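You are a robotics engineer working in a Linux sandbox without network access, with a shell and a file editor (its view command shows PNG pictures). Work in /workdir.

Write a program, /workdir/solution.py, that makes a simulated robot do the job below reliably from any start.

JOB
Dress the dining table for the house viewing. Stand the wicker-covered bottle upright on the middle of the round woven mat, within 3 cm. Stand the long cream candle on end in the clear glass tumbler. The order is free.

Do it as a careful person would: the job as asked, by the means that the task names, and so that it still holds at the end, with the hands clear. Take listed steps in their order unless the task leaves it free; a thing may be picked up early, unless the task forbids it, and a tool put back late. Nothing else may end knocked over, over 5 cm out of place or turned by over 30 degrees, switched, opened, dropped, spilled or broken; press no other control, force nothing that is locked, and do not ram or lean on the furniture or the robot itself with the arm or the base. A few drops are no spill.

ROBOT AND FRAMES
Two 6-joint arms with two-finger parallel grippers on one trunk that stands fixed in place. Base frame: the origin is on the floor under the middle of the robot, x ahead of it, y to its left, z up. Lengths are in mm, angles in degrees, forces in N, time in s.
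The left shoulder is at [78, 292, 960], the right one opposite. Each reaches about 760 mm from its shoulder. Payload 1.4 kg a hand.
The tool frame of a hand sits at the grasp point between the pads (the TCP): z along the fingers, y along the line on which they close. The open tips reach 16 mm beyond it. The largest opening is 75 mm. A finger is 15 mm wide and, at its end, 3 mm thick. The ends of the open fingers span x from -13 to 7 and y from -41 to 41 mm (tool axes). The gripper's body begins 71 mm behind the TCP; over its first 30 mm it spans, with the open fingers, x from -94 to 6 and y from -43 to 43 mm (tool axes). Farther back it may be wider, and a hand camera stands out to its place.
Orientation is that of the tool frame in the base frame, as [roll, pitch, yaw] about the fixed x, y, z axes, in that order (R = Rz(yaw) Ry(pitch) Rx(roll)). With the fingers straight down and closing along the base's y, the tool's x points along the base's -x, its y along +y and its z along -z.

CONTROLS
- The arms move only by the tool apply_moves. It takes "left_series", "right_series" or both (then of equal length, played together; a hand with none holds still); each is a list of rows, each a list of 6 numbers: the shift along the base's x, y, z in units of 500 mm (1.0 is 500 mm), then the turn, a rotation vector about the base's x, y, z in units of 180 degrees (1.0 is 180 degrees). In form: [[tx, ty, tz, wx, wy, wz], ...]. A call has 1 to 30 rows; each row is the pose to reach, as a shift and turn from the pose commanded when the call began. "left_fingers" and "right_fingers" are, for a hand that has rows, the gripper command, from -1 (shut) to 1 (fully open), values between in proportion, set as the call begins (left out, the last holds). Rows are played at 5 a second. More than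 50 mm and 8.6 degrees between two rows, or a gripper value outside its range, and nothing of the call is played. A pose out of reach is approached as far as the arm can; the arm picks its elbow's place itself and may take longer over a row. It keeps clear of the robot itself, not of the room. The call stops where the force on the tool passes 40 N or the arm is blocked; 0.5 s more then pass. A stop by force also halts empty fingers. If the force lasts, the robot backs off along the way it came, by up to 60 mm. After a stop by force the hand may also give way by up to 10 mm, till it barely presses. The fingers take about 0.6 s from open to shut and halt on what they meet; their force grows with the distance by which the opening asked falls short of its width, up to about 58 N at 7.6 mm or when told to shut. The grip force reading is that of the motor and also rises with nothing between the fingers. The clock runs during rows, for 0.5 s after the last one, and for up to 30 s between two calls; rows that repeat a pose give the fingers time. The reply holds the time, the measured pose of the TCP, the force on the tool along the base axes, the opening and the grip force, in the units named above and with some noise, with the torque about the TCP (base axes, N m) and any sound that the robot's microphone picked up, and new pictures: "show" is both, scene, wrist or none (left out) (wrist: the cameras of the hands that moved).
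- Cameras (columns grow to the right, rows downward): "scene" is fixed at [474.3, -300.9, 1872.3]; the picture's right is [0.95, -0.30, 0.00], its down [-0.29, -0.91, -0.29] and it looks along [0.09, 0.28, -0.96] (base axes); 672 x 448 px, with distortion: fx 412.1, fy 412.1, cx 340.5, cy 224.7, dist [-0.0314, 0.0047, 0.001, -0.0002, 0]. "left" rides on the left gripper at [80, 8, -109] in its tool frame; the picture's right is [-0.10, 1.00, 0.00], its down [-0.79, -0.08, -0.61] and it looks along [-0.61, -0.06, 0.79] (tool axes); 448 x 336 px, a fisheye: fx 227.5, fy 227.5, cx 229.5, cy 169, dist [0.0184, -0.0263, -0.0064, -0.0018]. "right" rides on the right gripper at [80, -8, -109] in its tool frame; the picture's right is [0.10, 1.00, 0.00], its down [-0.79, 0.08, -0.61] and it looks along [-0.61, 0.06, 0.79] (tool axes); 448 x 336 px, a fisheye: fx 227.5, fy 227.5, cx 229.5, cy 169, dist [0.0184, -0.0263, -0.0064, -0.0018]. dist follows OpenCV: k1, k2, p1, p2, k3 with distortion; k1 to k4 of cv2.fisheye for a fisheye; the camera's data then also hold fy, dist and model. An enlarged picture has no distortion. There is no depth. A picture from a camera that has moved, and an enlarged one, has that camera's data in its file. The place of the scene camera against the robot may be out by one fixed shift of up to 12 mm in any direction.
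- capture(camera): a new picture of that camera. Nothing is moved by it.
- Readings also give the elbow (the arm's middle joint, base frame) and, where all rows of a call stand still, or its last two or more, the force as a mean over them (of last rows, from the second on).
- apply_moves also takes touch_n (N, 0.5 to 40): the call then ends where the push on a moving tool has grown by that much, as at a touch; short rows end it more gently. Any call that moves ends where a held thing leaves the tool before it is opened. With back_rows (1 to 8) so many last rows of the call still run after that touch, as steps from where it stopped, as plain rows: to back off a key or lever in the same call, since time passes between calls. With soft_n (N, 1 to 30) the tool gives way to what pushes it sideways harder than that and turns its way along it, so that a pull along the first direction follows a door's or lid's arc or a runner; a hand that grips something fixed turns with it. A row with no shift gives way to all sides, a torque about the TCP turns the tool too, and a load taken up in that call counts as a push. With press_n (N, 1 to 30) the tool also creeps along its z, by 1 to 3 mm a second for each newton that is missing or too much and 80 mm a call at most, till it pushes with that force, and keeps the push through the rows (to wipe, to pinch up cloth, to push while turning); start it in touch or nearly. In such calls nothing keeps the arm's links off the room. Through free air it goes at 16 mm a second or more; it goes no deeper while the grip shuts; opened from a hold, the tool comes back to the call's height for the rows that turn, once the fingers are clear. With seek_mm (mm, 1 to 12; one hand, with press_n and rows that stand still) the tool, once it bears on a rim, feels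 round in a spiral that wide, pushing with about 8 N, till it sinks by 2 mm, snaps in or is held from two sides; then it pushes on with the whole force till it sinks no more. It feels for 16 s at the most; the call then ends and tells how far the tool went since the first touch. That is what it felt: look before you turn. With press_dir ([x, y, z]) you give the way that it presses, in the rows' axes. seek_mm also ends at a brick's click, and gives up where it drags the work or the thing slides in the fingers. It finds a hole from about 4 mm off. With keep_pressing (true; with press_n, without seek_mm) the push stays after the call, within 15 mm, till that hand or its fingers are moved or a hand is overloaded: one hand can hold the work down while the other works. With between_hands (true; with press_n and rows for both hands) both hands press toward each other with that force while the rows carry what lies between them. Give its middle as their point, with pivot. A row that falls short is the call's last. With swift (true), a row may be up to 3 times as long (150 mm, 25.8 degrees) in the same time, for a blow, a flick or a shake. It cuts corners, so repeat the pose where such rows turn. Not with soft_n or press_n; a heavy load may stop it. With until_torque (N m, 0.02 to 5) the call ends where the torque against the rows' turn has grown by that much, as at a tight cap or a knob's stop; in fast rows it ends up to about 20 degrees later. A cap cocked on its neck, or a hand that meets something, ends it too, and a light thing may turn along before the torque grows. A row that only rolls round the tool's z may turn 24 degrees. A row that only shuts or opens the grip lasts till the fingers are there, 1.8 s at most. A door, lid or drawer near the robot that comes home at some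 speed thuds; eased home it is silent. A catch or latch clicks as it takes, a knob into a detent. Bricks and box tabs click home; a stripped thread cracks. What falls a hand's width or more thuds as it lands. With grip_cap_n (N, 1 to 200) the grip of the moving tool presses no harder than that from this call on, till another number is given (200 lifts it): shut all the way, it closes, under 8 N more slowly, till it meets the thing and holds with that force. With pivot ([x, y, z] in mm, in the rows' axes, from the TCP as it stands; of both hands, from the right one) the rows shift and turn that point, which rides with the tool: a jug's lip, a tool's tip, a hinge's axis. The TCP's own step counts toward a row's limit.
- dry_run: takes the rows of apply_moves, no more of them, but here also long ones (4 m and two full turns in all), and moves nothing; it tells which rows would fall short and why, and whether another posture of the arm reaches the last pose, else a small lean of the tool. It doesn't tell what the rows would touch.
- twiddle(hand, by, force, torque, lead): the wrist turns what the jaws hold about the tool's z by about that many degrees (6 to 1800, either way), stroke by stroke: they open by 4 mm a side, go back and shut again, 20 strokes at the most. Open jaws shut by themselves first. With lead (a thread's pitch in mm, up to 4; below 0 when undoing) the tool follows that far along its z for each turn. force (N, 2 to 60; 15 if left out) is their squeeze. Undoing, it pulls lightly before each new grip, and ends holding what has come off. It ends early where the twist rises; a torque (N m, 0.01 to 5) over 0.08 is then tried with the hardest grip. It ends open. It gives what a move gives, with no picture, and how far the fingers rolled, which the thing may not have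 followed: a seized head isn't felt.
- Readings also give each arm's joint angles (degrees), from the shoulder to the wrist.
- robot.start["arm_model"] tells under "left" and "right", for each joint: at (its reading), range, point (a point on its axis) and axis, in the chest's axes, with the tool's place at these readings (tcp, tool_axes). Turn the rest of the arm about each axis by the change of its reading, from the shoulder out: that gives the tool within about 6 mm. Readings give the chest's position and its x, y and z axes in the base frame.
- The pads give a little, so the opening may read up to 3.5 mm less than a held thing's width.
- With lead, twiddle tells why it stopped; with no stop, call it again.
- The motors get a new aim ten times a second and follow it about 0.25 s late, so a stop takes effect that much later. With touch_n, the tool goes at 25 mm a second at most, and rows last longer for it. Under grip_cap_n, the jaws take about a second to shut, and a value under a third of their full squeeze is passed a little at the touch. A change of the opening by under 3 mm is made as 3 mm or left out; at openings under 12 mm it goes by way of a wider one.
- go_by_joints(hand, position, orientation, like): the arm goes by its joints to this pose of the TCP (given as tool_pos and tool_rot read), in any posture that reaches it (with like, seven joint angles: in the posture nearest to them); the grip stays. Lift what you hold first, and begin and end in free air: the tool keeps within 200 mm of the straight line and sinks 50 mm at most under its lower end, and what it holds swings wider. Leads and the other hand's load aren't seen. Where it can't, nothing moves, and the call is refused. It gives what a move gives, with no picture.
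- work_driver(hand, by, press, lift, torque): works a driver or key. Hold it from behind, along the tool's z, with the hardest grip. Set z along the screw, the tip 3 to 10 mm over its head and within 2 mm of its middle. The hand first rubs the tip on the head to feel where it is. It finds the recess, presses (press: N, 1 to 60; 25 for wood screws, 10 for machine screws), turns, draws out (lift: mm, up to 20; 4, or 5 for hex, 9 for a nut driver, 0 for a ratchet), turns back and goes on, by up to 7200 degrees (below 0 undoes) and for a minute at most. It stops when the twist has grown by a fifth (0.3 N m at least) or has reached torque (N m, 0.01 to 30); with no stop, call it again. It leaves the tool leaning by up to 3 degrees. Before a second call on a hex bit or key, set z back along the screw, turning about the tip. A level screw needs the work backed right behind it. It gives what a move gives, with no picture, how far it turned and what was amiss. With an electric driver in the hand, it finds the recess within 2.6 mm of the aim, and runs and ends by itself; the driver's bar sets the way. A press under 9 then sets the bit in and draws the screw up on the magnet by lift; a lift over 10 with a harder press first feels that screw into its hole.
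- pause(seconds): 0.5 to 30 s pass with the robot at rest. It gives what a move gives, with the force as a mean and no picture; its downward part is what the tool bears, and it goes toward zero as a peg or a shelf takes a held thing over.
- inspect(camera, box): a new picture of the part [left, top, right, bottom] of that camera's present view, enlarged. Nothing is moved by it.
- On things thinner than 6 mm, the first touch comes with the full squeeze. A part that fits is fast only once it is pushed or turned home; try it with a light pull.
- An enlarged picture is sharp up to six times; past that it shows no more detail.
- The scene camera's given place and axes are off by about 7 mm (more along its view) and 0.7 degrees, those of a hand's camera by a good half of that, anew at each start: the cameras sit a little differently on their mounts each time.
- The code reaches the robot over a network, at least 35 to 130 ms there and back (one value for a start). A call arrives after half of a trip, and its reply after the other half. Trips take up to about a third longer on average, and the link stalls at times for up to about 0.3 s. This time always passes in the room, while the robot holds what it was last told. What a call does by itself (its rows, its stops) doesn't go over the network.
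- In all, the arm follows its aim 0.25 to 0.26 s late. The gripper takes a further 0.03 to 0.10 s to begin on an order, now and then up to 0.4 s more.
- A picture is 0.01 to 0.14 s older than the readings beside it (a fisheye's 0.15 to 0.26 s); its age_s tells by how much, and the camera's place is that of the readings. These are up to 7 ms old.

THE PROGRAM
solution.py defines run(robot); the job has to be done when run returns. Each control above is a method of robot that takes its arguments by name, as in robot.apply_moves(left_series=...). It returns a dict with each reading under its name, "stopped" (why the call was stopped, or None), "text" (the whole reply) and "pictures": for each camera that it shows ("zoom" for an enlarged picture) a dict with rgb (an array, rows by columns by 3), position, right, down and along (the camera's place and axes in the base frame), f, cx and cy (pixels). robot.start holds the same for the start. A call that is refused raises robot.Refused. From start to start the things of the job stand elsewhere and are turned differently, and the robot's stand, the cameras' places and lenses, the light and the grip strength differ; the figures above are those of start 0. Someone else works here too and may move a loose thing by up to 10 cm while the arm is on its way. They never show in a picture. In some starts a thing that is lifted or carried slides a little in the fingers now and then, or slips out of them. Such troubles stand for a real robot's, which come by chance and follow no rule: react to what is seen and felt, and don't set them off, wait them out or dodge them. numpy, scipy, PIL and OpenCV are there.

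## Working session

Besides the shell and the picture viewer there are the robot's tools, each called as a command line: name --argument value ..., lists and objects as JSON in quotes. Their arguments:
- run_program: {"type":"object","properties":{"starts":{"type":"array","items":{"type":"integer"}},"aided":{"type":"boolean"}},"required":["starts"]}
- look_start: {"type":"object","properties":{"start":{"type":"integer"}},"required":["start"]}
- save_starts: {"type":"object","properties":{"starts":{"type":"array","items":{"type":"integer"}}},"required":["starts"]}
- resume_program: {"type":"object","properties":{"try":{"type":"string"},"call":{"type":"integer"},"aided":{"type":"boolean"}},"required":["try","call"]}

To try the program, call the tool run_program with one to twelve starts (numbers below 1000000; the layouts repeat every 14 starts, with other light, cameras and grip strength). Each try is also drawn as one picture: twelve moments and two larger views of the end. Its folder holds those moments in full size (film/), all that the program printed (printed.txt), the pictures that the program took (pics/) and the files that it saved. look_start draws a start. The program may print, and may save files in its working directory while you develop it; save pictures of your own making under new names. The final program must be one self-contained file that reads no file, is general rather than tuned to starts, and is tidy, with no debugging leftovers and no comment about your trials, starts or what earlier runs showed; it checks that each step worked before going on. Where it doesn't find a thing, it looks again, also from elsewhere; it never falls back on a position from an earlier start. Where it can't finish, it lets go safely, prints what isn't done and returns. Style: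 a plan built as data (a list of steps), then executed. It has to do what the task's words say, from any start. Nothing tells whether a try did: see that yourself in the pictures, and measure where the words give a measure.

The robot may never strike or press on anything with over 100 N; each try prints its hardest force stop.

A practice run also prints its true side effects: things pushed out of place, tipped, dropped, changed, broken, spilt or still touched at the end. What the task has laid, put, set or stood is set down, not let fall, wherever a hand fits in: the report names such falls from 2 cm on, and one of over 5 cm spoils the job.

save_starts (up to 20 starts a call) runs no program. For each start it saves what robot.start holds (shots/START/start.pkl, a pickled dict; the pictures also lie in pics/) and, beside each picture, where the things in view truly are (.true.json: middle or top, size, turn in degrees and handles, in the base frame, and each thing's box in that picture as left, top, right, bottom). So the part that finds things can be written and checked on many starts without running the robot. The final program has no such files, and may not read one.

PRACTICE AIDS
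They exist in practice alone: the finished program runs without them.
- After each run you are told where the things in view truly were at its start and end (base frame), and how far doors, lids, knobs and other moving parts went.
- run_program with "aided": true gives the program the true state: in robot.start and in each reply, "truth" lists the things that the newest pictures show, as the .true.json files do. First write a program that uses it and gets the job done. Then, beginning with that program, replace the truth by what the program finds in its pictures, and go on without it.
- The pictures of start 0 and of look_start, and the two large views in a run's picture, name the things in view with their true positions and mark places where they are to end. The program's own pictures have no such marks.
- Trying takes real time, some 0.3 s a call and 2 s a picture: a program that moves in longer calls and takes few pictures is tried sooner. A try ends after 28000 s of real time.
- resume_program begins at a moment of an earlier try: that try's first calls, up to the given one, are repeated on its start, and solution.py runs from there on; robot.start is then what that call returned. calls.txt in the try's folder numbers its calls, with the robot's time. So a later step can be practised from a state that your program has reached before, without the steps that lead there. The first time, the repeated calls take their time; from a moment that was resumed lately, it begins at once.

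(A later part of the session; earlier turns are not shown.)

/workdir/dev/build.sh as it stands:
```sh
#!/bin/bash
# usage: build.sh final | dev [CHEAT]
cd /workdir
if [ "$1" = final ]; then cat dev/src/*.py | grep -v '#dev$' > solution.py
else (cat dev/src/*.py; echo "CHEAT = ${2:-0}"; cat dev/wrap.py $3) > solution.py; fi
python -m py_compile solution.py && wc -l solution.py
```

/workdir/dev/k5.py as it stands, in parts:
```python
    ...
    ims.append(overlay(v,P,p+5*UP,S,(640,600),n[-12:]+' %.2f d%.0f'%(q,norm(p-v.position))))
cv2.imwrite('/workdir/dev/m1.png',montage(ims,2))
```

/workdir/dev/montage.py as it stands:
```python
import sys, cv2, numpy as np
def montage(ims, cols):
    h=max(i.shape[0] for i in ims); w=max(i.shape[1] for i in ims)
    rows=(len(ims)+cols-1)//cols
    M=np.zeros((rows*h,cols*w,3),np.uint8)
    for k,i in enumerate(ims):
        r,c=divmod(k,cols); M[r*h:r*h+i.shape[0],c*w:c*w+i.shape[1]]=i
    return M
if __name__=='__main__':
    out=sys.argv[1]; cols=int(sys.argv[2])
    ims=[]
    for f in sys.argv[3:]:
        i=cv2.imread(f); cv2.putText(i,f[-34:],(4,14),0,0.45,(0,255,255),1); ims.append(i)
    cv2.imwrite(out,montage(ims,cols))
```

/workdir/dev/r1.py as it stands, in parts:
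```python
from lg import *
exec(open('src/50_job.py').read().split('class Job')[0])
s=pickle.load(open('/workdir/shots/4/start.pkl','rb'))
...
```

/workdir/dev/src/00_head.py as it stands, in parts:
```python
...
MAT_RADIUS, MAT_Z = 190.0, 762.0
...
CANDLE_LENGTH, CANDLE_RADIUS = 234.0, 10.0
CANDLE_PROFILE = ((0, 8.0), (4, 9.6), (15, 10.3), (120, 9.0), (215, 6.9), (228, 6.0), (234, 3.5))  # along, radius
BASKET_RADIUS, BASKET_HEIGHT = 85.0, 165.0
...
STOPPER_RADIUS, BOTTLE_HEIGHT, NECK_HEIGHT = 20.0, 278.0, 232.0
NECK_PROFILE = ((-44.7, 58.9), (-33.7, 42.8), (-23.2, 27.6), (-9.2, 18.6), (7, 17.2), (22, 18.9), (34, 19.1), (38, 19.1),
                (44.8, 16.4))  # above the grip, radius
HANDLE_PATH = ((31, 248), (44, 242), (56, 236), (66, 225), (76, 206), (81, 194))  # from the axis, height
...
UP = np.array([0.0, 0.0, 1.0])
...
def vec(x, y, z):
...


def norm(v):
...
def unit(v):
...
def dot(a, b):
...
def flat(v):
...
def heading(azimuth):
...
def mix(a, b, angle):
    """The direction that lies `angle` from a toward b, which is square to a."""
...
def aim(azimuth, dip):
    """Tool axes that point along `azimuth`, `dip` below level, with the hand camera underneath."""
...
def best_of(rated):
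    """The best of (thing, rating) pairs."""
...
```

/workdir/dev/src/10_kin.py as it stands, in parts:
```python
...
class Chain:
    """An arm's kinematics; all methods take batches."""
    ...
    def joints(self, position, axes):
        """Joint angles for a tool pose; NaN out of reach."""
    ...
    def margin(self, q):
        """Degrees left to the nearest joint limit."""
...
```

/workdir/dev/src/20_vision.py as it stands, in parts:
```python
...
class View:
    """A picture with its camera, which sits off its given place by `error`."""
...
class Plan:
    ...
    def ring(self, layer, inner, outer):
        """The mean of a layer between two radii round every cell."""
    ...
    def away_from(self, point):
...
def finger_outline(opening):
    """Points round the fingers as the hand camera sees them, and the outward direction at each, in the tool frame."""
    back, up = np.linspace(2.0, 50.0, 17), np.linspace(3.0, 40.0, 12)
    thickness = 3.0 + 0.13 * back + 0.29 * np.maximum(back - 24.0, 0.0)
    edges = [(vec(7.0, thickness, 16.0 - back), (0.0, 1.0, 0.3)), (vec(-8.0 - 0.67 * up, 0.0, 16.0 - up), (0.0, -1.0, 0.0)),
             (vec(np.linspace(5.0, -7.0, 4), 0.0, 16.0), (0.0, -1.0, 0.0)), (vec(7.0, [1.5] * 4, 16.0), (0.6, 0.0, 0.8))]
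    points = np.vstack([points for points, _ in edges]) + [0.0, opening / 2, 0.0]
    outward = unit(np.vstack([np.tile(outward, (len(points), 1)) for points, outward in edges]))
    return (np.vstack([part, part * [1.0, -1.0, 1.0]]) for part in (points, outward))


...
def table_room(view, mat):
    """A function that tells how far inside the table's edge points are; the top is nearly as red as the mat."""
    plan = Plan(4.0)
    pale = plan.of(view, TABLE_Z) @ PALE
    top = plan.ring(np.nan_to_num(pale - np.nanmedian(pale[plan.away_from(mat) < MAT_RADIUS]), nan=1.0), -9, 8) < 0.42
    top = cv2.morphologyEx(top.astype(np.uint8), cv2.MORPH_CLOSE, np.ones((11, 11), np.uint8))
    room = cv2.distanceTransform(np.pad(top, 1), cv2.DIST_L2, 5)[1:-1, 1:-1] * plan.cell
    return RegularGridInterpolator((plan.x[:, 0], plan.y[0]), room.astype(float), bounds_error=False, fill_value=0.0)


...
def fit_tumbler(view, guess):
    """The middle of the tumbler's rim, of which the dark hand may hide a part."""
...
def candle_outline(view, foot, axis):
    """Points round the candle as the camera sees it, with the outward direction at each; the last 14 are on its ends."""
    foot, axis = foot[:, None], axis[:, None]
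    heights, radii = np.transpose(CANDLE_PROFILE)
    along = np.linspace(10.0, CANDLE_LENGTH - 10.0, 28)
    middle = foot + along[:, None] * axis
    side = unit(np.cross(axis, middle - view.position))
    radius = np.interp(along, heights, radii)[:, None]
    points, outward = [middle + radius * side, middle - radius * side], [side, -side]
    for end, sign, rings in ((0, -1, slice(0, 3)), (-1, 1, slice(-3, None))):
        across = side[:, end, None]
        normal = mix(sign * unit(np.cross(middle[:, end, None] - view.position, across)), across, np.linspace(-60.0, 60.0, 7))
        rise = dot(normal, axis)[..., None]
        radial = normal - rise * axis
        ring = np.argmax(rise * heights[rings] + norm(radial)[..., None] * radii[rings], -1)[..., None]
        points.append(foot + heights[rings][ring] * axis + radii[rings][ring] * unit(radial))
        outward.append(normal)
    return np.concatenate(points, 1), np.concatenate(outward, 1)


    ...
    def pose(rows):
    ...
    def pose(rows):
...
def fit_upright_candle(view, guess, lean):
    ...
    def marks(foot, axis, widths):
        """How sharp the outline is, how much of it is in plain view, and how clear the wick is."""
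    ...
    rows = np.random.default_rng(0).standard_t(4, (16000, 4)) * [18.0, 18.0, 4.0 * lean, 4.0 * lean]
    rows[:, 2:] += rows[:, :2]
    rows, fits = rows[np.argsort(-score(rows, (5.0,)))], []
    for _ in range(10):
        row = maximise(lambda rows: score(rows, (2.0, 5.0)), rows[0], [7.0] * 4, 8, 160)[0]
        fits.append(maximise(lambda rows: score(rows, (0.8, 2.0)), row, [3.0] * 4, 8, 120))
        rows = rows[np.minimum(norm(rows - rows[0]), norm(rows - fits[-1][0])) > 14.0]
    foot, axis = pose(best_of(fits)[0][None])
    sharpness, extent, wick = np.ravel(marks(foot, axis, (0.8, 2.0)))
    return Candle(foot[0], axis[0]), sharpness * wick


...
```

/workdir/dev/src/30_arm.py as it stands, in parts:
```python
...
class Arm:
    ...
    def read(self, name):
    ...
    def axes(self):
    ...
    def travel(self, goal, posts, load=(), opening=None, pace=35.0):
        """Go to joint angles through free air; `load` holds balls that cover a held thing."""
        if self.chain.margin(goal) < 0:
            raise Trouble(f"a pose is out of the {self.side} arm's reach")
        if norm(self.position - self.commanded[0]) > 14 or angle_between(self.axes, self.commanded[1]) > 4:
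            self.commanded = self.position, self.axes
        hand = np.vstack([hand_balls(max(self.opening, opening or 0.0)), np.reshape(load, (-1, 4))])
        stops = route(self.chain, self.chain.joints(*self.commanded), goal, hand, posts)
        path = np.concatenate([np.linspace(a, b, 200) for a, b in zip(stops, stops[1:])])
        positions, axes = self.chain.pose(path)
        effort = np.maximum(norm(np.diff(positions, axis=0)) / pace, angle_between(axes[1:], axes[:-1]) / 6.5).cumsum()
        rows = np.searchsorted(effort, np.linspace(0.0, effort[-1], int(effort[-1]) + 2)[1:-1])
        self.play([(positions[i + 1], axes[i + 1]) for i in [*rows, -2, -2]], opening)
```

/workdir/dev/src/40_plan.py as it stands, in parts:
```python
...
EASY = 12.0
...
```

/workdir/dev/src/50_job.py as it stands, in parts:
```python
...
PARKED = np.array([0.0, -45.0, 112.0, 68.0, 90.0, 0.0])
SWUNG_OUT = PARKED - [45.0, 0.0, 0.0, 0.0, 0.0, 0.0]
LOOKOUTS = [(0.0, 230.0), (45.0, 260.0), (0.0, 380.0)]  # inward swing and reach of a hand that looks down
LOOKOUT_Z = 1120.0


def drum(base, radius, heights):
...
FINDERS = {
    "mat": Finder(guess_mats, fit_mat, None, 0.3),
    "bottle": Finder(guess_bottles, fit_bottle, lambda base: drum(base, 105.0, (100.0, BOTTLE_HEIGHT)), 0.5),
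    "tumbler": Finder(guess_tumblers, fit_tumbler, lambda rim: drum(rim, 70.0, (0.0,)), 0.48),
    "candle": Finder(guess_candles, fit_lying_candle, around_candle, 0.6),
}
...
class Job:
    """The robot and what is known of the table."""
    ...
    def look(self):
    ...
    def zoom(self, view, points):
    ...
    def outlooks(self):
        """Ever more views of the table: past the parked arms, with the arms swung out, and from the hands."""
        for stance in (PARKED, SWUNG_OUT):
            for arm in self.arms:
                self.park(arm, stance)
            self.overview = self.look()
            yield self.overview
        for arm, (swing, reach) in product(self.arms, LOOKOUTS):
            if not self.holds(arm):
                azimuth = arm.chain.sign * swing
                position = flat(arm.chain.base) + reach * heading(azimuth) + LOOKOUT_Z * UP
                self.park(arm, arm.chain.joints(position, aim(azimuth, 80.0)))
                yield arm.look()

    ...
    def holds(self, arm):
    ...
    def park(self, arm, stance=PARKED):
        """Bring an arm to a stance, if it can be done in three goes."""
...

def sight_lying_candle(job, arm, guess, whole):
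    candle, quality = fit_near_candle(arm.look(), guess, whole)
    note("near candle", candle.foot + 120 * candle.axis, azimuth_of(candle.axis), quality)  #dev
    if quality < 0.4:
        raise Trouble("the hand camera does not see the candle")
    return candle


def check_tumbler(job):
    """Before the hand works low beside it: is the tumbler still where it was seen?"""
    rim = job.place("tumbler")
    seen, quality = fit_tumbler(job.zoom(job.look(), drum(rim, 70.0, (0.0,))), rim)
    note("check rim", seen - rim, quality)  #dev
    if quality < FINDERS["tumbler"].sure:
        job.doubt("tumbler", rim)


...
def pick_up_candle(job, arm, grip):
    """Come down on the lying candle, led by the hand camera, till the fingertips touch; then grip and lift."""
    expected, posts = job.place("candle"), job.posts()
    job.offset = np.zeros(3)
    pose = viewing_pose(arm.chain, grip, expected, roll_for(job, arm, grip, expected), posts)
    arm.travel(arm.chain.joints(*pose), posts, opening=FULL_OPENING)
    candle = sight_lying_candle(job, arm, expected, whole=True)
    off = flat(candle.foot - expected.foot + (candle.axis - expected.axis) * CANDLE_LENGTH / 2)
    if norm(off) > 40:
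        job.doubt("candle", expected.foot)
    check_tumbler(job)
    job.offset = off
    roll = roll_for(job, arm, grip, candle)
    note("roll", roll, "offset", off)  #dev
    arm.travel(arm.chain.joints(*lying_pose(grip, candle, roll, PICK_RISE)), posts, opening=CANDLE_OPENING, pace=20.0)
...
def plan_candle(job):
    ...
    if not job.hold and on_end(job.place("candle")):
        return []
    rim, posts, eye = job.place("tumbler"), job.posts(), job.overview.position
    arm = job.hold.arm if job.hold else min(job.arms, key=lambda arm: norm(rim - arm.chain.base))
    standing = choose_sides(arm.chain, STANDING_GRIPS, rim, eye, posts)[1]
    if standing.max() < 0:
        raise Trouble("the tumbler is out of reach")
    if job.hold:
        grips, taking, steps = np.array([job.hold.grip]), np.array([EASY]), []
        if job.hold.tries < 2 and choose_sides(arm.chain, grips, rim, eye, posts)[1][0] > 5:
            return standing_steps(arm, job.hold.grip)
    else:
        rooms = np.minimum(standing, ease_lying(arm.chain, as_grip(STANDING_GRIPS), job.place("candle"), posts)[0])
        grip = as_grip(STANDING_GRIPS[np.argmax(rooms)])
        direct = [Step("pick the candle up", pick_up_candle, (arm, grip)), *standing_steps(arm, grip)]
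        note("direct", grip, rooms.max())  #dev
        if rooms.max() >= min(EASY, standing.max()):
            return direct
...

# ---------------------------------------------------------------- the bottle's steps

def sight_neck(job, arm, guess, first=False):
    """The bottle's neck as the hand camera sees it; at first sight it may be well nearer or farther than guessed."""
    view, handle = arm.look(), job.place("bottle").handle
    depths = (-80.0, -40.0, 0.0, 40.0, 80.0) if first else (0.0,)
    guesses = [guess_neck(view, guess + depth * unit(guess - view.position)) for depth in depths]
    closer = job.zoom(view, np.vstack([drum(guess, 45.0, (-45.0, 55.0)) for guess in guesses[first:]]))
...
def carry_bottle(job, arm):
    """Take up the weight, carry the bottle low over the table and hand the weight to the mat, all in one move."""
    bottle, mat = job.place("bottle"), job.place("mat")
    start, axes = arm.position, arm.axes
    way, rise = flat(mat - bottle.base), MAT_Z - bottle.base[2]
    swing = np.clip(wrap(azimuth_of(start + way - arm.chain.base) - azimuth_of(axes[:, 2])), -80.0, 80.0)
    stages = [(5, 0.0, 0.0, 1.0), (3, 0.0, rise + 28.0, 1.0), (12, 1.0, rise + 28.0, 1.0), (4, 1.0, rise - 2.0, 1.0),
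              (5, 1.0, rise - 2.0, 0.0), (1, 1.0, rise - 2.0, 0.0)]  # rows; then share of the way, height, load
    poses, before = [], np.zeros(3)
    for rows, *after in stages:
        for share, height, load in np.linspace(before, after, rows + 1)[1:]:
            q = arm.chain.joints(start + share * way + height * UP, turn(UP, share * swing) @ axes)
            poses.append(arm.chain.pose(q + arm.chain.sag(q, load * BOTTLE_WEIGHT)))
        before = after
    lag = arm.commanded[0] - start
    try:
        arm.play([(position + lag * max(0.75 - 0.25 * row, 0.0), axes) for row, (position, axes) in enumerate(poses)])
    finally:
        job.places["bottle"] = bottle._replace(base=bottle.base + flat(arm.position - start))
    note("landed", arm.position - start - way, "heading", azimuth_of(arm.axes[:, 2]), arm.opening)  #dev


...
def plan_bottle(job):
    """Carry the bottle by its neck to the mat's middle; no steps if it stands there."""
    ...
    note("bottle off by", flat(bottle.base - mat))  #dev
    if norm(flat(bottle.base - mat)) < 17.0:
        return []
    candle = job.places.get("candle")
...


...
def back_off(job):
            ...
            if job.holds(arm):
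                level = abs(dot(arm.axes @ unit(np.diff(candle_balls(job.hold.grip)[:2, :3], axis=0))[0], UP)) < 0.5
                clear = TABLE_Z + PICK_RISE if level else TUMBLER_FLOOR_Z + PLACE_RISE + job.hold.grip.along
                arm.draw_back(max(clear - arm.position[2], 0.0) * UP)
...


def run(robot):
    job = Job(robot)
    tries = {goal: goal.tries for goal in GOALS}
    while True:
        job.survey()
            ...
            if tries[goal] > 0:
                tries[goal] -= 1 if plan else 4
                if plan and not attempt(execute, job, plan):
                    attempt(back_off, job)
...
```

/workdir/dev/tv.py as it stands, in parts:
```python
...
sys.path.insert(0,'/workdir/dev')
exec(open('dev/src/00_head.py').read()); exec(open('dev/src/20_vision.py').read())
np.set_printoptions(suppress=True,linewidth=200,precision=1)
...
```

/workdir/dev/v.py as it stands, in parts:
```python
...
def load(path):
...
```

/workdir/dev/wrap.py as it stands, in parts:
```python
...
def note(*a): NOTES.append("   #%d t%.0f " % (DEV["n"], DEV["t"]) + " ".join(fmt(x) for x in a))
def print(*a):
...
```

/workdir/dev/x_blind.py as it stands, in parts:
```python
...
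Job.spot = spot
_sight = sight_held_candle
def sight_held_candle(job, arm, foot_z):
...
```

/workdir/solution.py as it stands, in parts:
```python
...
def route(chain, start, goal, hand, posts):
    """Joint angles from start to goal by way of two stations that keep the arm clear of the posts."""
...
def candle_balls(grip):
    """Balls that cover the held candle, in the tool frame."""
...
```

```bash
cd /workdir; cat > dev/u20.py <<'EOF'
import sys, pickle, glob
sys.path.insert(0, '/workdir')
exec(''.join(open(f).read() for f in sorted(glob.glob('/workdir/dev/src/*.py'))))
np.set_printoptions(suppress=True, precision=0, linewidth=200)
st = pickle.load(open(sorted(glob.glob('/workdir/shots/*/start.pkl'))[0], 'rb'))
ch = Chain(st['arm_model']['left'], np.array(st['chest position']))
print(ch.low, ch.high, ch.base, ch.sign)
print('parked', ch.pose(PARKED))
for z in (1080, 1120, 1160, 1200):
  for dip in (90, 80, 70):
    print(z, dip, [ (r, int(ch.margin(ch.joints(flat(ch.base) + r*heading(0.0) + z*UP, aim(0.0, dip))))) for r in range(150, 460, 50)])
print(ch.joints(flat(ch.base) + 380*heading(0.0) + 1120*UP, aim(0.0, 80.0)))
EOF
python dev/u20.py
```

```text
[-148.  -88.   25.  -88.   10. -118.] [173. 118. 175.  88. 170. 118.] [ 60. 300. 960.] -1.0
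parked (array([ 234.,  300., 1097.]), array([[-1.,  0.,  1.],
       [ 0.,  1., -0.],
       [-1.,  0., -1.]]))
1080 90 [(150, -12), (200, -10), (250, -11), (300, -15), (350, -180), (400, -180), (450, -180)]
1080 80 [(150, -5), (200, -2), (250, -1), (300, -2), (350, -8), (400, -180), (450, -180)]
1080 70 [(150, 0), (200, 5), (250, 8), (300, 9), (350, 7), (400, 1), (450, -180)]
1120 90 [(150, -21), (200, -21), (250, -23), (300, -180), (350, -180), (400, -180), (450, -180)]
1120 80 [(150, -14), (200, -12), (250, -12), (300, -15), (350, -180), (400, -180), (450, -180)]
1120 70 [(150, -7), (200, -3), (250, -1), (300, -1), (350, -5), (400, -180), (450, -180)]
1160 90 [(150, -32), (200, -33), (250, -180), (300, -180), (350, -180), (400, -180), (450, -180)]
1160 80 [(150, -24), (200, -23), (250, -26), (300, -180), (350, -180), (400, -180), (450, -180)]
1160 70 [(150, -16), (200, -13), (250, -12), (300, -15), (350, -180), (400, -180), (450, -180)]
1200 90 [(150, -49), (200, -180), (250, -180), (300, -180), (350, -180), (400, -180), (450, -180)]
1200 80 [(150, -39), (200, -180), (250, -180), (300, -180), (350, -180), (400, -180), (450, -180)]
1200 70 [(150, -28), (200, -27), (250, -180), (300, -180), (350, -180), (400, -180), (450, -180)]
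[-0. nan nan nan 90. -0.]
```

```bash
cd /workdir; cat >> dev/u20.py <<'EOF'
for r, z, dip in ((230,1070,75),(230,1060,78),(200,1070,74)):
    q = ch.joints(flat(ch.base) + r*heading(0.0) + z*UP, aim(0.0, dip)); print(r, z, dip, q, ch.margin(q))
import json
n = {}
for f in sorted(glob.glob('/workdir/shots/*/start.pkl'))[:28]:
    st = pickle.load(open(f, 'rb'))
    d = f.rsplit('/', 1)[0]
    tr = json.load(open(glob.glob(d + '/pics/*scene.true.json')[0]))
    tr = tr if isinstance(tr, list) else tr.get('things', tr)
    T = lambda k: np.array(next(t for t in tr if k in t['name'])['centre'], float)
    line = d[-4:]
    for side in ('left', 'right'):
        v = View(st['pictures'][side])
        for name, key in (('mat', 'seagrass'), ('bottle', 'demi'), ('tumbler', 'tumbler'), ('candle', 'candle')):
            if (side == 'left') == (name == 'bottle') and name != 'mat': continue
            F = FINDERS[name]
            fits = [F.fit(v, g) for g in F.guess(v)]
            p, q = best_of(fits)
            p = p.base if name == 'bottle' else p.foot + 117 * p.axis if name == 'candle' else p
            line += ' | %s %s %.2f %3.0f' % (side[0], name[:3], q, norm(flat(p - T(key))))
    print(line)
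EOF
python dev/u20.py 2>&1 | tail -33
```

```text
1200 70 [(150, -28), (200, -27), (250, -180), (300, -180), (350, -180), (400, -180), (450, -180)]
[-0. nan nan nan 90. -0.]
230 1070 75 [ -0. -10.  92.  83.  90.  -0.] 5.078523847476916
230 1060 78 [-0. -8. 92. 83. 90. -0.] 4.657674200420814
200 1070 74 [ -0. -17.  97.  84.  90.  -0.] 4.376941160497481
ts/0 | l mat 0.37  38 | l tum 0.38  23 | l can 0.28 129 | r mat 0.28   3 | r bot 0.22 359
ts/1 | l mat 0.47  24 | l tum 0.45  25 | l can 0.72  23 | r mat 0.00  30 | r bot 0.06 777
s/10 | l mat 0.52   7 | l tum 0.57  14 | l can 0.47 843 | r mat 0.12  42 | r bot 0.09 139
s/11 | l mat 0.44  44 | l tum 0.69  15 | l can 0.70  22 | r mat 0.07  68 | r bot 0.11 551
s/12 | l mat 0.46  36 | l tum 0.87  23 | l can 0.76  28 | r mat 0.15 452 | r bot 0.09 598
s/13 | l mat 0.56  21 | l tum 0.65  14 | l can 0.83  18 | r mat 0.13  66 | r bot 0.13 357
s/14 | l mat 0.33  39 | l tum 0.00 400 | l can 0.18  61 | r mat 0.40  17 | r bot 0.12 448
s/15 | l mat 0.48  25 | l tum 0.60  24 | l can 0.76  21 | r mat 0.26  25 | r bot 0.31   8
s/16 | l mat 0.54  26 | l tum 0.95   2 | l can 0.87  16 | r mat 0.26  18 | r bot 0.08 137
s/17 | l mat 0.45  20 | l tum 0.76  17 | l can 0.86  16 | r mat 0.19  26 | r bot 0.07 173
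s/18 | l mat 0.43  28 | l tum 0.61  16 | l can 0.84  19 | r mat 0.20  10 | r bot 0.09 462
s/19 | l mat 0.40  10 | l tum 0.31   3 | l can 0.27 801 | r mat 0.29  34 | r bot 0.09 159
ts/2 | l mat 0.55  28 | l tum 0.76   3 | l can 0.27 113 | r mat 0.30  22 | r bot 0.10 473
s/20 | l mat 0.46   5 | l tum 0.41  25 | l can 0.91  16 | r mat 0.36  13 | r bot 0.10 511
s/21 | l mat 0.39   6 | l tum 0.22  24 | l can 0.34 841 | r mat 0.19   8 | r bot 0.06 292
s/22 | l mat 0.50  22 | l tum 0.71  18 | l can 0.64  20 | r mat 0.20 372 | r bot 0.03 585
s/23 | l mat 0.39  35 | l tum 0.38  24 | l can 0.42 1036 | r mat 0.27  18 | r bot 0.09 390
s/24 | l mat 0.53   6 | l tum 0.47  16 | l can 0.49 855 | r mat 0.14 327 | r bot 0.08 112
s/25 | l mat 0.44  35 | l tum 0.49  12 | l can 0.73  13 | r mat 0.08  77 | r bot 0.08 580
s/26 | l mat 0.48  29 | l tum 0.86  17 | l can 0.76  23 | r mat 0.36  33 | r bot 0.25  20
s/27 | l mat 0.53  30 | l tum 0.39  24 | l can 0.77  27 | r mat 0.37  33 | r bot 0.14 396
s/28 | l mat 0.40  38 | l tum 0.03 495 | l can 0.37 142 | r mat 0.38  23 | r bot 0.08 297
s/29 | l mat 0.48  29 | l tum 0.65  34 | l can 0.83 857 | r mat 0.29  15 | r bot 0.17  25
ts/3 | l mat 0.50  15 | l tum 0.79  17 | l can 0.87  14 | r mat 0.23  36 | r bot 0.06 283
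s/30 | l mat 0.54  34 | l tum 0.91   1 | l can 0.38 748 | r mat 0.30  20 | r bot 0.06 306
s/31 | l mat 0.51  16 | l tum 0.70  16 | l can 0.83  15 | r mat 0.21  35 | r bot 0.07 421
s/32 | l mat 0.39  37 | l tum 0.00 581 | l can 0.50 965 | r mat 0.17  15 | r bot 0.09 537
s/33 | l mat 0.45  16 | l tum 0.30   9 | l can 0.77   8 | r mat 0.19  79 | r bot 0.07 286
```

View /workdir/runs/035_start153/film.png

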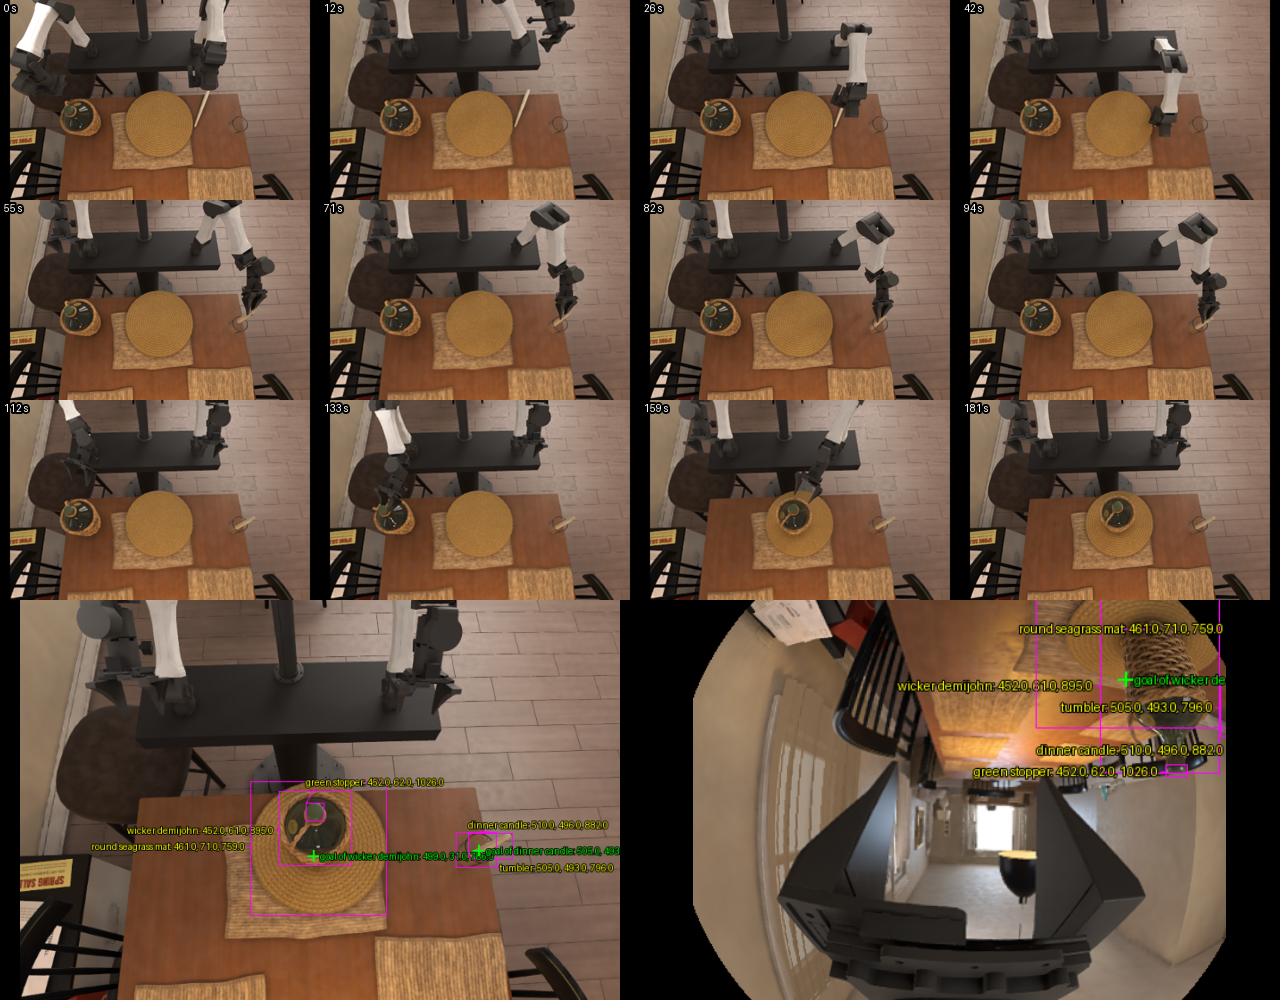

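View /workdir/start0/pics/000_scene.png

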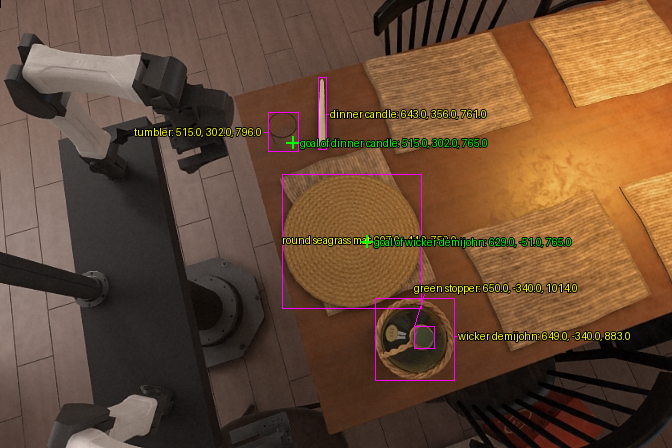

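```bash
cd /workdir; python - <<'EOF'
import json,glob
f=glob.glob('shots/0/pics/*scene.true.json')[0]
print(open(f).read()[:1800])
EOF
ls runs/031_start100/film; grep -il goal shots/0/pics/* runs/031_start100/*.txt start0/pics/*.json
```

```text
{"time_s": 0.0, "things": [{"name": "wicker demijohn", "centre": [649.0, -340.0, 883.0], "size": [170.0, 172.0, 266.0], "yaw": -90.0, "tilt": 0, "foot_top_z": [750.0, 1016.0], "box": [375, 298, 454, 380]}, {"name": "round seagrass mat", "centre": [607.0, -44.0, 759.0], "size": [380.0, 380.0, 6.0], "yaw": -90.0, "tilt": 0, "foot_top_z": [756.0, 762.0], "box": [282, 174, 421, 308]}, {"name": "dinner candle", "centre": [643.0, 356.0, 761.0], "size": [241.0, 21.0, 22.0], "yaw": 73.0, "tilt": 0, "foot_top_z": [750.0, 772.0], "box": [318, 77, 326, 149]}, {"name": "tumbler", "centre": [515.0, 302.0, 796.0], "size": [80.0, 78.0, 92.0], "yaw": 102.0, "tilt": 0, "foot_top_z": [750.0, 842.0], "box": [268, 112, 298, 151]}, {"name": "green stopper", "centre": [650.0, -340.0, 1014.0], "size": [40.0, 40.0, 28.0], "yaw": -90.0, "tilt": 0, "foot_top_z": [1000.0, 1028.0], "box": [414, 326, 434, 348]}]}
00_0s.png
01_18s.png
02_34s.png
03_51s.png
04_69s.png
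05_89s.png
06_100s.png
07_114s.png
08_134s.png
09_150s.png
10_174s.png
11_198s.png
```

```bash
cd /workdir; python - <<'EOF'
import cv2, numpy as np, glob, re, sys
sys.path.insert(0,'dev')
from montage import montage
ims=[]
runs={}
for d in sorted(glob.glob('runs/03[1-5]_start*')):
    n=int(d.split('start')[1]); runs.setdefault(n%14,[]).append((n,d))
for L in range(14):
    for n,d in runs[L][:2]:
        im=cv2.imread(d+'/film.png')[600:, :640]
        g=(im[...,1]>200)&(im[...,0]<60)&(im[...,2]<60)
        k=np.zeros((13,13),np.float32); k[6,:]=1;k[:,6]=1
        s=cv2.filter2D(g.astype(np.float32),-1,k)
        pts=[]
        for _ in range(2):
            i,j=np.unravel_index(s.argmax(),s.shape); pts.append((i,j)); s[max(i-15,0):i+15,max(j-15,0):j+15]=0
        row=[]
        for i,j in sorted(pts):
            c=cv2.getRectSubPix(im,(230,18),(float(j+105),float(i)))
            row.append(cv2.resize(c,None,fx=2,fy=2,interpolation=cv2.INTER_CUBIC))
        lab=np.zeros((36,110,3),np.uint8); cv2.putText(lab,'L%d s%d'%(L,n),(2,24),0,0.6,(255,255,255),1)
        ims.append(np.hstack([lab]+row))
cv2.imwrite('dev/m1.png',np.vstack(ims))
import json
for L in range(14):
    t=json.load(open(glob.glob('shots/%d/pics/*scene.true.json'%L)[0]))['things']
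    print(L,[(x['name'][:9],x['centre'][:2],x['yaw']) for x in t if 'mat' in x['name'] or 'demi' in x['name']])
EOF
```

```text
0 [('wicker de', [649.0, -340.0], -90.0), ('round sea', [607.0, -44.0], -90.0)]Traceback (most recent call last):
  File "<stdin>", line 27, in <module>
KeyError: 'yaw'
```

View /workdir/dev/m1.png

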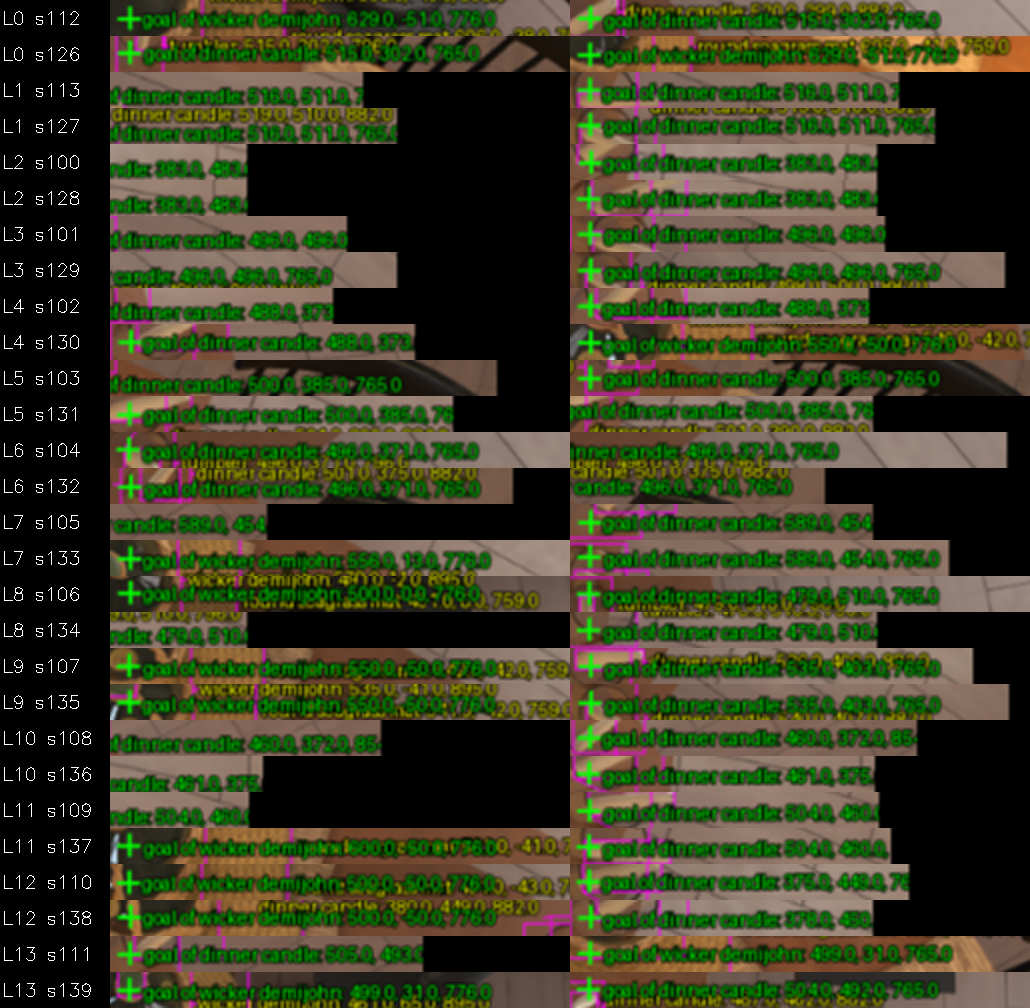

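```bash
cd /workdir; python - <<'EOF'
import json,glob,re,numpy as np
for L in range(14):
    t=json.load(open(glob.glob('shots/%d/pics/*scene.true.json'%L)[0]))['things']
    print(L,[(x['name'][:9],x['centre'][:2],x.get('yaw')) for x in t if 'mat' in x['name'] or 'demi' in x['name']])
# landing errors
E=[]
for d in sorted(glob.glob('runs/03[1245]_start*')):
    s=open(d+'/notes.txt').read()
    b=re.findall(r'TRUE demi \[([-\d.]+), ([-\d.]+), ([-\d.]+)',s); m=re.findall(r'TRUE seagrass \[([-\d.]+), ([-\d.]+)',s)
    off=re.findall(r'bottle off by \[\s*([-\d.]+)\s+([-\d.]+)',s); land=re.findall(r'landed \[\s*([-\d.]+)\s+([-\d.]+)\s+([-\d.]+)\] heading ([-\d.]+)',s)
    if not land: continue
    e=np.array(b[-1][:2],float)-np.array(m[-1],float)
    E.append([*e,*map(float,off[-1])])
    print(d[5:],int(d.split('start')[1])%14,'true',e,'seen',off[-1],'n',len(land),land[-1])
E=np.array(E); print(E.mean(0),E.std(0),(E[:,:2]-E[:,2:]).mean(0),(E[:,:2]-E[:,2:]).std(0))
EOF
```

```text
0 [('wicker de', [649.0, -340.0], -90.0), ('round sea', [607.0, -44.0], -90.0)]
1 [('wicker de', [412.0, -342.0], -93.0), ('round sea', [541.0, 8.0], -91.0), ('woven pla', [549.0, 26.0], None)]
2 [('wicker de', [499.0, -290.0], -90.0), ('round sea', [443.0, 8.0], 175.0), ('woven pla', [495.0, 35.0], None)]
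3 [('wicker de', [451.0, -340.0], 44.0), ('round sea', [541.0, 8.0], -91.0), ('woven pla', [549.0, 26.0], None)]
4 [('wicker de', [434.0, -386.0], 46.0), ('round sea', [541.0, -42.0], -91.0), ('woven pla', [549.0, -24.0], None)]
5 [('wicker de', [549.0, -340.0], -90.0), ('round sea', [541.0, -42.0], -91.0), ('woven pla', [548.0, -25.0], None)]
6 [('wicker de', [499.0, -340.0], -90.0), ('round sea', [491.0, -42.0], -91.0), ('woven pla', [498.0, -25.0], None)]
7 [('wicker de', [524.0, -376.0], 83.0), ('round sea', [576.0, 8.0], 1.0)]
8 [('wicker de', [499.0, -290.0], -90.0), ('round sea', [491.0, 8.0], -91.0), ('woven pla', [498.0, 25.0], None)]
9 [('wicker de', [447.0, -392.0], 152.0), ('round sea', [541.0, -42.0], -91.0), ('woven pla', [548.0, -24.0], None)]
10 [('wicker de', [488.0, -390.0], -163.0), ('round sea', [503.0, -47.0], 88.0)]
11 [('wicker de', [599.0, -340.0], -90.0), ('round sea', [591.0, -42.0], -91.0)]
12 [('wicker de', [418.0, -350.0], 98.0), ('round sea', [491.0, -42.0], -91.0), ('woven pla', [498.0, -25.0], None)]
13 [('wicker de', [452.0, -325.0], -63.0), ('round sea', [460.0, 70.0], 179.0), ('woven pla', [547.0, 26.0], None)]
031_start101 3 true [-5.  1.] seen ('-10.7', '1.5') n 1 ('-3.1', '-0.1', '17.1', '33.55')
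031_start102 4 true [-1.  4.] seen ('-6.4', '1.9') n 1 ('-3.1', '-1.5', '13.2', '28.07')
031_start103 5 true [-1.  9.] seen ('-3.7', '9.3') n 1 ('-2.2', '-0.1', '15.3', '29.08')
031_start104 6 true [-6.  3.] seen ('-4.5', '3.3') n 1 ('-0.1', '0.2', '20.3', '31.83')
031_start105 7 true [-5.  6.] seen ('-5.5', '2.2') n 1 ('-1.4', '-1.5', '18.6', '31.72')
031_start106 8 true [  0. -10.] seen ('-2.4', '-8.7') n 1 ('-2.5', '-1.8', '9.4', '36.63')
031_start107 9 true [-6. -2.] seen ('-7.7', '1.6') n 1 ('-2.4', '-0.9', '15.5', '28.48')
031_start108 10 true [-14.  -2.] seen ('-9.1', '-4.5') n 2 ('-3.', '-0.4', '1.2', '29.45')
031_start109 11 true [-15.   0.] seen ('-10.8', '-1.4') n 1 ('-4.4', '-1.8', '12.9', '26.85')
031_start110 12 true [-5. -5.] seen ('-3.5', '-4.1') n 1 ('-2.', '-0.7', '15.9', '31.30')
031_start111 13 true [-8. 14.] seen ('-6.3', '15.2') n 1 ('-1.5', '1.3', '12.7', '43.15')
032_start112 0 true [ 2. -2.] seen ('-1.3', '1.9') n 1 ('-1.8', '0.3', '13.7', '25.13')
032_start113 1 true [ -4. -17.] seen ('-5.', '-15.5') n 1 ('-1.7', '-1.', '14.5', '32.96')
032_start126 0 true [3. 3.] seen ('2.9', '0.8') n 1 ('-1.5', '-1.8', '14.4', '24.94')
032_start127 1 true [ -5. -12.] seen ('-2.5', '-9.5') n 1 ('-1.4', '-1.4', '19.6', '33.72')
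032_start128 2 true [-7.  6.] seen ('-7.8', '6.5') n 1 ('-3.', '-0.1', '14.6', '39.82')
032_start129 3 true [-7. -8.] seen ('-8.6', '-4.2') n 1 ('-2.5', '-0.5', '17.1', '32.75')
032_start131 5 true [-6. -6.] seen ('-8.', '-1.3') n 1 ('-1.6', '0.9', '16.8', '27.81')
032_start132 6 true [ 2. -5.] seen ('-0.1', '-7.4') n 1 ('0.3', '0.', '13.9', '30.23')
032_start133 7 true [2. 3.] seen ('-3.9', '4.5') n 1 ('-2.9', '0.1', '16.1', '30.97')
032_start134 8 true [-11. -14.] seen ('-8.', '-11.3') n 1 ('-4.5', '-0.1', '8.5', '36.73')
032_start135 9 true [-6.  1.] seen ('-5.', '0.3') n 1 ('-2.4', '0.', '16.9', '28.67')
034_start134 8 true [-10. -11.] seen ('-8.2', '-7.2') n 1 ('-3.', '-1.4', '8.7', '36.93')
034_start139 13 true [-14.   6.] seen ('-16.4', '3.5') n 1 ('-3.2', '0.2', '13.6', '43.28')
034_start142 2 true [-8.  2.] seen ('-6.9', '-0.1') n 1 ('-1.', '0.7', '22.8', '40.17')
034_start143 3 true [-10.  -5.] seen ('-10.2', '-1.4') n 1 ('-2.8', '0.3', '17.8', '32.93')
034_start144 4 true [ 0. -2.] seen ('-0.', '-1.9') n 1 ('-0.6', '-2.8', '13.7', '27.59')
034_start145 5 true [-8. -6.] seen ('-5.4', '-2.7') n 1 ('-3.3', '0.4', '15.6', '28.01')
034_start146 6 true [-4.  0.] seen ('-5.9', '5.9') n 1 ('-2.5', '0.6', '14.7', '31.09')
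034_start147 7 true [-10.  -2.] seen ('-10.3', '-0.9') n 1 ('-3.8', '-0.7', '14.2', '31.35')
034_start148 8 true [-8.  2.] seen ('-8.8', '3.1') n 2 ('-2.6', '1.2', '0.4', '37.77')
034_start149 9 true [-1.  3.] seen ('-3.6', '5.2') n 1 ('-2.5', '1.3', '14.8', '28.47')
034_start150 10 true [-14.   2.] seen ('-15.', '0.9') n 1 ('-2.8', '-3.1', '8.5', '26.30')
035_start151 11 true [-11.  -9.] seen ('-10.1', '-7.5') n 1 ('-4.2', '-1.3', '16.9', '26.08')
035_start152 12 true [-7. -2.] seen ('-6.2', '-1.1') n 1 ('0.1', '-0.3', '15.6', '31.38')
035_start153 13 true [ -8. -11.] seen ('-7.', '-2.2') n 2 ('-3.3', '-1.8', '-0.8', '-32.14')
035_start154 0 true [-4.  3.] seen ('-3.1', '6.9') n 1 ('-2.1', '-0.2', '13.5', '25.20')
035_start155 1 true [-4. -9.] seen ('-7.3', '-3.7') n 2 ('-3.5', '-1.1', '0.8', '32.99')
035_start156 2 true [-11.  -2.] seen ('-7.5', '-1.5') n 1 ('0.8', '1.7', '22.4', '39.45')
035_start157 3 true [-2.  0.] seen ('-4.3', '2.2') n 1 ('-1.1', '-0.7', '17.3', '32.95')
035_start158 4 true [0. 5.] seen ('-4.1', '5.9') n 1 ('-2.7', '-0.7', '14.1', '28.33')
[-5.7804878  -1.68292683 -6.29756098 -0.37804878] [4.70864382 6.5161676  3.7339241  5.77038326] [ 0.51707317 -1.30487805] [2.55714231 2.60224586]
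```

```bash
cd /workdir; cp -r dev/src dev/src_034; python - <<'EOF'
import re
def sub(f, a, b):
    p='dev/src/'+f; s=open(p).read(); assert s.count(a)==1,(f,a,s.count(a)); open(p,'w').write(s.replace(a,b))
sub('00_head.py','''CANDLE_PROFILE = ((0, 8.0), (4, 9.6), (15, 10.3), (120, 9.0), (215, 6.9), (228, 6.0), (234, 3.5))  # along, radius''',
 '''CANDLE_PROFILE = ((0, 8.0), (4, 9.6), (15, 10.3), (120, 9.0), (215, 6.9), (228, 6.0), (234, 3.5))  # along, radius''')
sub('00_head.py','''NECK_PROFILE = ((-44.7, 58.9), (-33.7, 42.8), (-23.2, 27.6), (-9.2, 18.6), (7, 17.2), (22, 18.9), (34, 19.1), (38, 19.1),
                (44.8, 16.4))  # above the grip, radius''',
'''NECK_PROFILE = ((-44.7, 58.9), (-33.7, 42.8), (-23.2, 27.6), (-9.2, 18.6), (7, 17.2), (22, 18.9), (34, 19.1),
                (38, 19.1), (44.8, 16.4))  # above the grip, radius''')
sub('20_vision.py','''    edges = [(vec(7.0, thickness, 16.0 - back), (0.0, 1.0, 0.3)), (vec(-8.0 - 0.67 * up, 0.0, 16.0 - up), (0.0, -1.0, 0.0)),
             (vec(np.linspace(5.0, -7.0, 4), 0.0, 16.0), (0.0, -1.0, 0.0)), (vec(7.0, [1.5] * 4, 16.0), (0.6, 0.0, 0.8))]
''','''    edges = [(vec(7.0, thickness, 16.0 - back), (0.0, 1.0, 0.3)),
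             (vec(-8.0 - 0.67 * up, 0.0, 16.0 - up), (0.0, -1.0, 0.0)),
             (vec(np.linspace(5.0, -7.0, 4), 0.0, 16.0), (0.0, -1.0, 0.0)),
             (vec(7.0, [1.5] * 4, 16.0), (0.6, 0.0, 0.8))]
''')
sub('20_vision.py','''    top = plan.ring(np.nan_to_num(pale - np.nanmedian(pale[plan.away_from(mat) < MAT_RADIUS]), nan=1.0), -9, 8) < 0.42
''','''    paler = np.nan_to_num(pale - np.nanmedian(pale[plan.away_from(mat) < MAT_RADIUS]), nan=1.0)
    top = plan.ring(paler, -9, 8) < 0.42
''')
sub('20_vision.py','''    """Points round the candle as the camera sees it, with the outward direction at each; the last 14 are on its ends."""''',
 '''    """Points round the candle as the camera sees it, with the outward direction at each; the last 14 are its ends."""''')
sub('20_vision.py','''        normal = mix(sign * unit(np.cross(middle[:, end, None] - view.position, across)), across, np.linspace(-60.0, 60.0, 7))
''','''        beyond = sign * unit(np.cross(middle[:, end, None] - view.position, across))
        normal = mix(beyond, across, np.linspace(-60.0, 60.0, 7))
''')
sub('20_vision.py','''    sharpness, extent, wick = np.ravel(marks(''','''    sharpness, _, wick = np.ravel(marks(''')
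sub('30_arm.py','''        stops = route(self.chain, self.chain.joints(*self.commanded), goal, hand, posts)
''','''        start = self.chain.joints(*self.commanded)
        stops = route(self.chain, np.where(np.isnan(start), self.q, start), goal, hand, posts)
''')
sub('50_job.py','''LOOKOUTS = [(0.0, 230.0), (45.0, 260.0), (0.0, 380.0)]  # inward swing and reach of a hand that looks down
LOOKOUT_Z = 1120.0
''','''LOOKOUTS = [np.array([swing, -17.0, 97.0, 82.0, 90.0, 0.0]) for swing in (-10.0, 30.0)]  # the hand looks down
''')
sub('50_job.py','''        for arm, (swing, reach) in product(self.arms, LOOKOUTS):
            if not self.holds(arm):
                azimuth = arm.chain.sign * swing
                position = flat(arm.chain.base) + reach * heading(azimuth) + LOOKOUT_Z * UP
                self.park(arm, arm.chain.joints(position, aim(azimuth, 80.0)))
''','''        for arm, stance in product(self.arms, LOOKOUTS):
            if not self.holds(arm):
                self.park(arm, stance)
''')
sub('50_job.py','''# ---------------------------------------------------------------- the bottle's steps
''','''# ---------------------------------------------------------------- the bottle's steps

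CARRY_HEIGHT = 28.0  # over the mat
CARRY_LEAD = 6.0  # outward, for what the loaded arm stays short
WELL_CENTRED = 14.0

''')
sub('50_job.py','''    way, rise = flat(mat - bottle.base), MAT_Z - bottle.base[2]
''','''    way = flat(mat - bottle.base) + CARRY_LEAD * unit(flat(mat - arm.chain.base))
    high, low = MAT_Z - bottle.base[2] + CARRY_HEIGHT, MAT_Z - bottle.base[2] - 2.0
''')
sub('50_job.py','''    stages = [(5, 0.0, 0.0, 1.0), (3, 0.0, rise + 28.0, 1.0), (12, 1.0, rise + 28.0, 1.0), (4, 1.0, rise - 2.0, 1.0),
              (5, 1.0, rise - 2.0, 0.0), (1, 1.0, rise - 2.0, 0.0)]  # rows; then share of the way, height, load
''','''    stages = [(5, 0.0, 0.0, 1.0), (3, 0.0, high, 1.0), (12, 1.0, high, 1.0), (4, 1.0, low, 1.0), (5, 1.0, low, 0.0),
              (1, 1.0, low, 0.0)]  # rows; then share of the way, height, load
''')
sub('50_job.py','''    if norm(flat(bottle.base - mat)) < 17.0:''','''    if norm(flat(bottle.base - mat)) < WELL_CENTRED:''')
sub('50_job.py','''                level = abs(dot(arm.axes @ unit(np.diff(candle_balls(job.hold.grip)[:2, :3], axis=0))[0], UP)) < 0.5
''','''                level = np.ptp(candle_balls(job.hold.grip)[:, :3] @ arm.axes[2]) < CANDLE_LENGTH / 2
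''')
EOF
dev/build.sh final; awk 'length>120{print FILENAME": "FNR": "length}' solution.py
python -m pyflakes solution.py 2>&1 | head; python - <<'EOF'
import ast,re,collections
s=open('/workdir/solution.py').read(); t=ast.parse(s)
names=collections.Counter(n.id for n in ast.walk(t) if isinstance(n,ast.Name) and isinstance(n.ctx,ast.Load))
attrs=collections.Counter(n.attr for n in ast.walk(t) if isinstance(n,ast.Attribute) and isinstance(n.ctx,ast.Load))
for n in ast.walk(t):
    if isinstance(n,(ast.FunctionDef,ast.ClassDef)) and not names[n.name] and not attrs[n.name]: print('unused def',n.name)
    if isinstance(n,ast.Attribute) and isinstance(n.ctx,ast.Store) and not attrs[n.attr]: print('unused attr',n.attr)
for n in t.body:
    if isinstance(n,ast.Assign):
        for m in ast.walk(n):
            if isinstance(m,ast.Name) and isinstance(m.ctx,ast.Store) and not names[m.id]: print('unused const',m.id)
for f in ast.walk(t):
    if isinstance(f,ast.FunctionDef):
        loads={n.id for n in ast.walk(f) if isinstance(n,ast.Name) and isinstance(n.ctx,ast.Load)}
        for n in ast.walk(f):
            if isinstance(n,ast.Name) and isinstance(n.ctx,ast.Store) and n.id not in loads and n.id!='_': print('unused local',f.name,n.id)
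        for a in f.args.args:
            if a.arg not in loads: print('unused arg',f.name,a.arg)
print(re.findall(r'note\(|#dev|open\(|pickle|truth',s))
EOF
```

```text
1486 solution.py
python3.13: No module named pyflakes
unused def run
unused def __init__
unused def __init__
unused def __init__
unused def __init__
unused def __init__
unused arg sight_lying_candle job
unused local check_tumbler seen
unused local plan_candle steps
unused arg grip_bottle job
unused arg release_bottle job
[]
```

```bash
cd /workdir; python - <<'EOF'
def sub(f, a, b, n=1):
    p='dev/src/'+f; s=open(p).read(); assert s.count(a)==n,(f,a,s.count(a)); open(p,'w').write(s.replace(a,b))
sub('50_job.py','def sight_lying_candle(job, arm,','def sight_lying_candle(arm,')
sub('50_job.py','= sight_lying_candle(job, arm,','= sight_lying_candle(arm,',2)
sub('50_job.py','''    seen, quality = fit_tumbler(job.zoom(job.look(), drum(rim, 70.0, (0.0,))), rim)
    note("check rim", seen - rim, quality)  #dev
''','''    _, quality = fit_tumbler(job.zoom(job.look(), drum(rim, 70.0, (0.0,))), rim)
    note("check rim", _ - rim, quality)  #dev
''')
sub('50_job.py','''        grips, taking, steps = np.array([job.hold.grip]), np.array([EASY]), []
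''','''        grips, taking = np.array([job.hold.grip]), np.array([EASY])
''')
sub('50_job.py','''def run(robot):
    job = Job(robot)
''','''def run(robot):
    """Look, plan the steps for the first goal that is not met, execute them, and look again till all are met."""
    job = Job(robot)
''')
sub('50_job.py','''                tries[goal] -= 1 if plan else 4
''','''                tries[goal] -= 1 if plan else 4  # a goal for which no plan is found is given up sooner
''')
EOF
sed -i 's/^_sight = sight_held_candle/BLIND["rim"] = 2\n_sight = sight_held_candle/' dev/x_blind.py; dev/build.sh dev 0 dev/x_blind.py
```

```text
1603 solution.py
```

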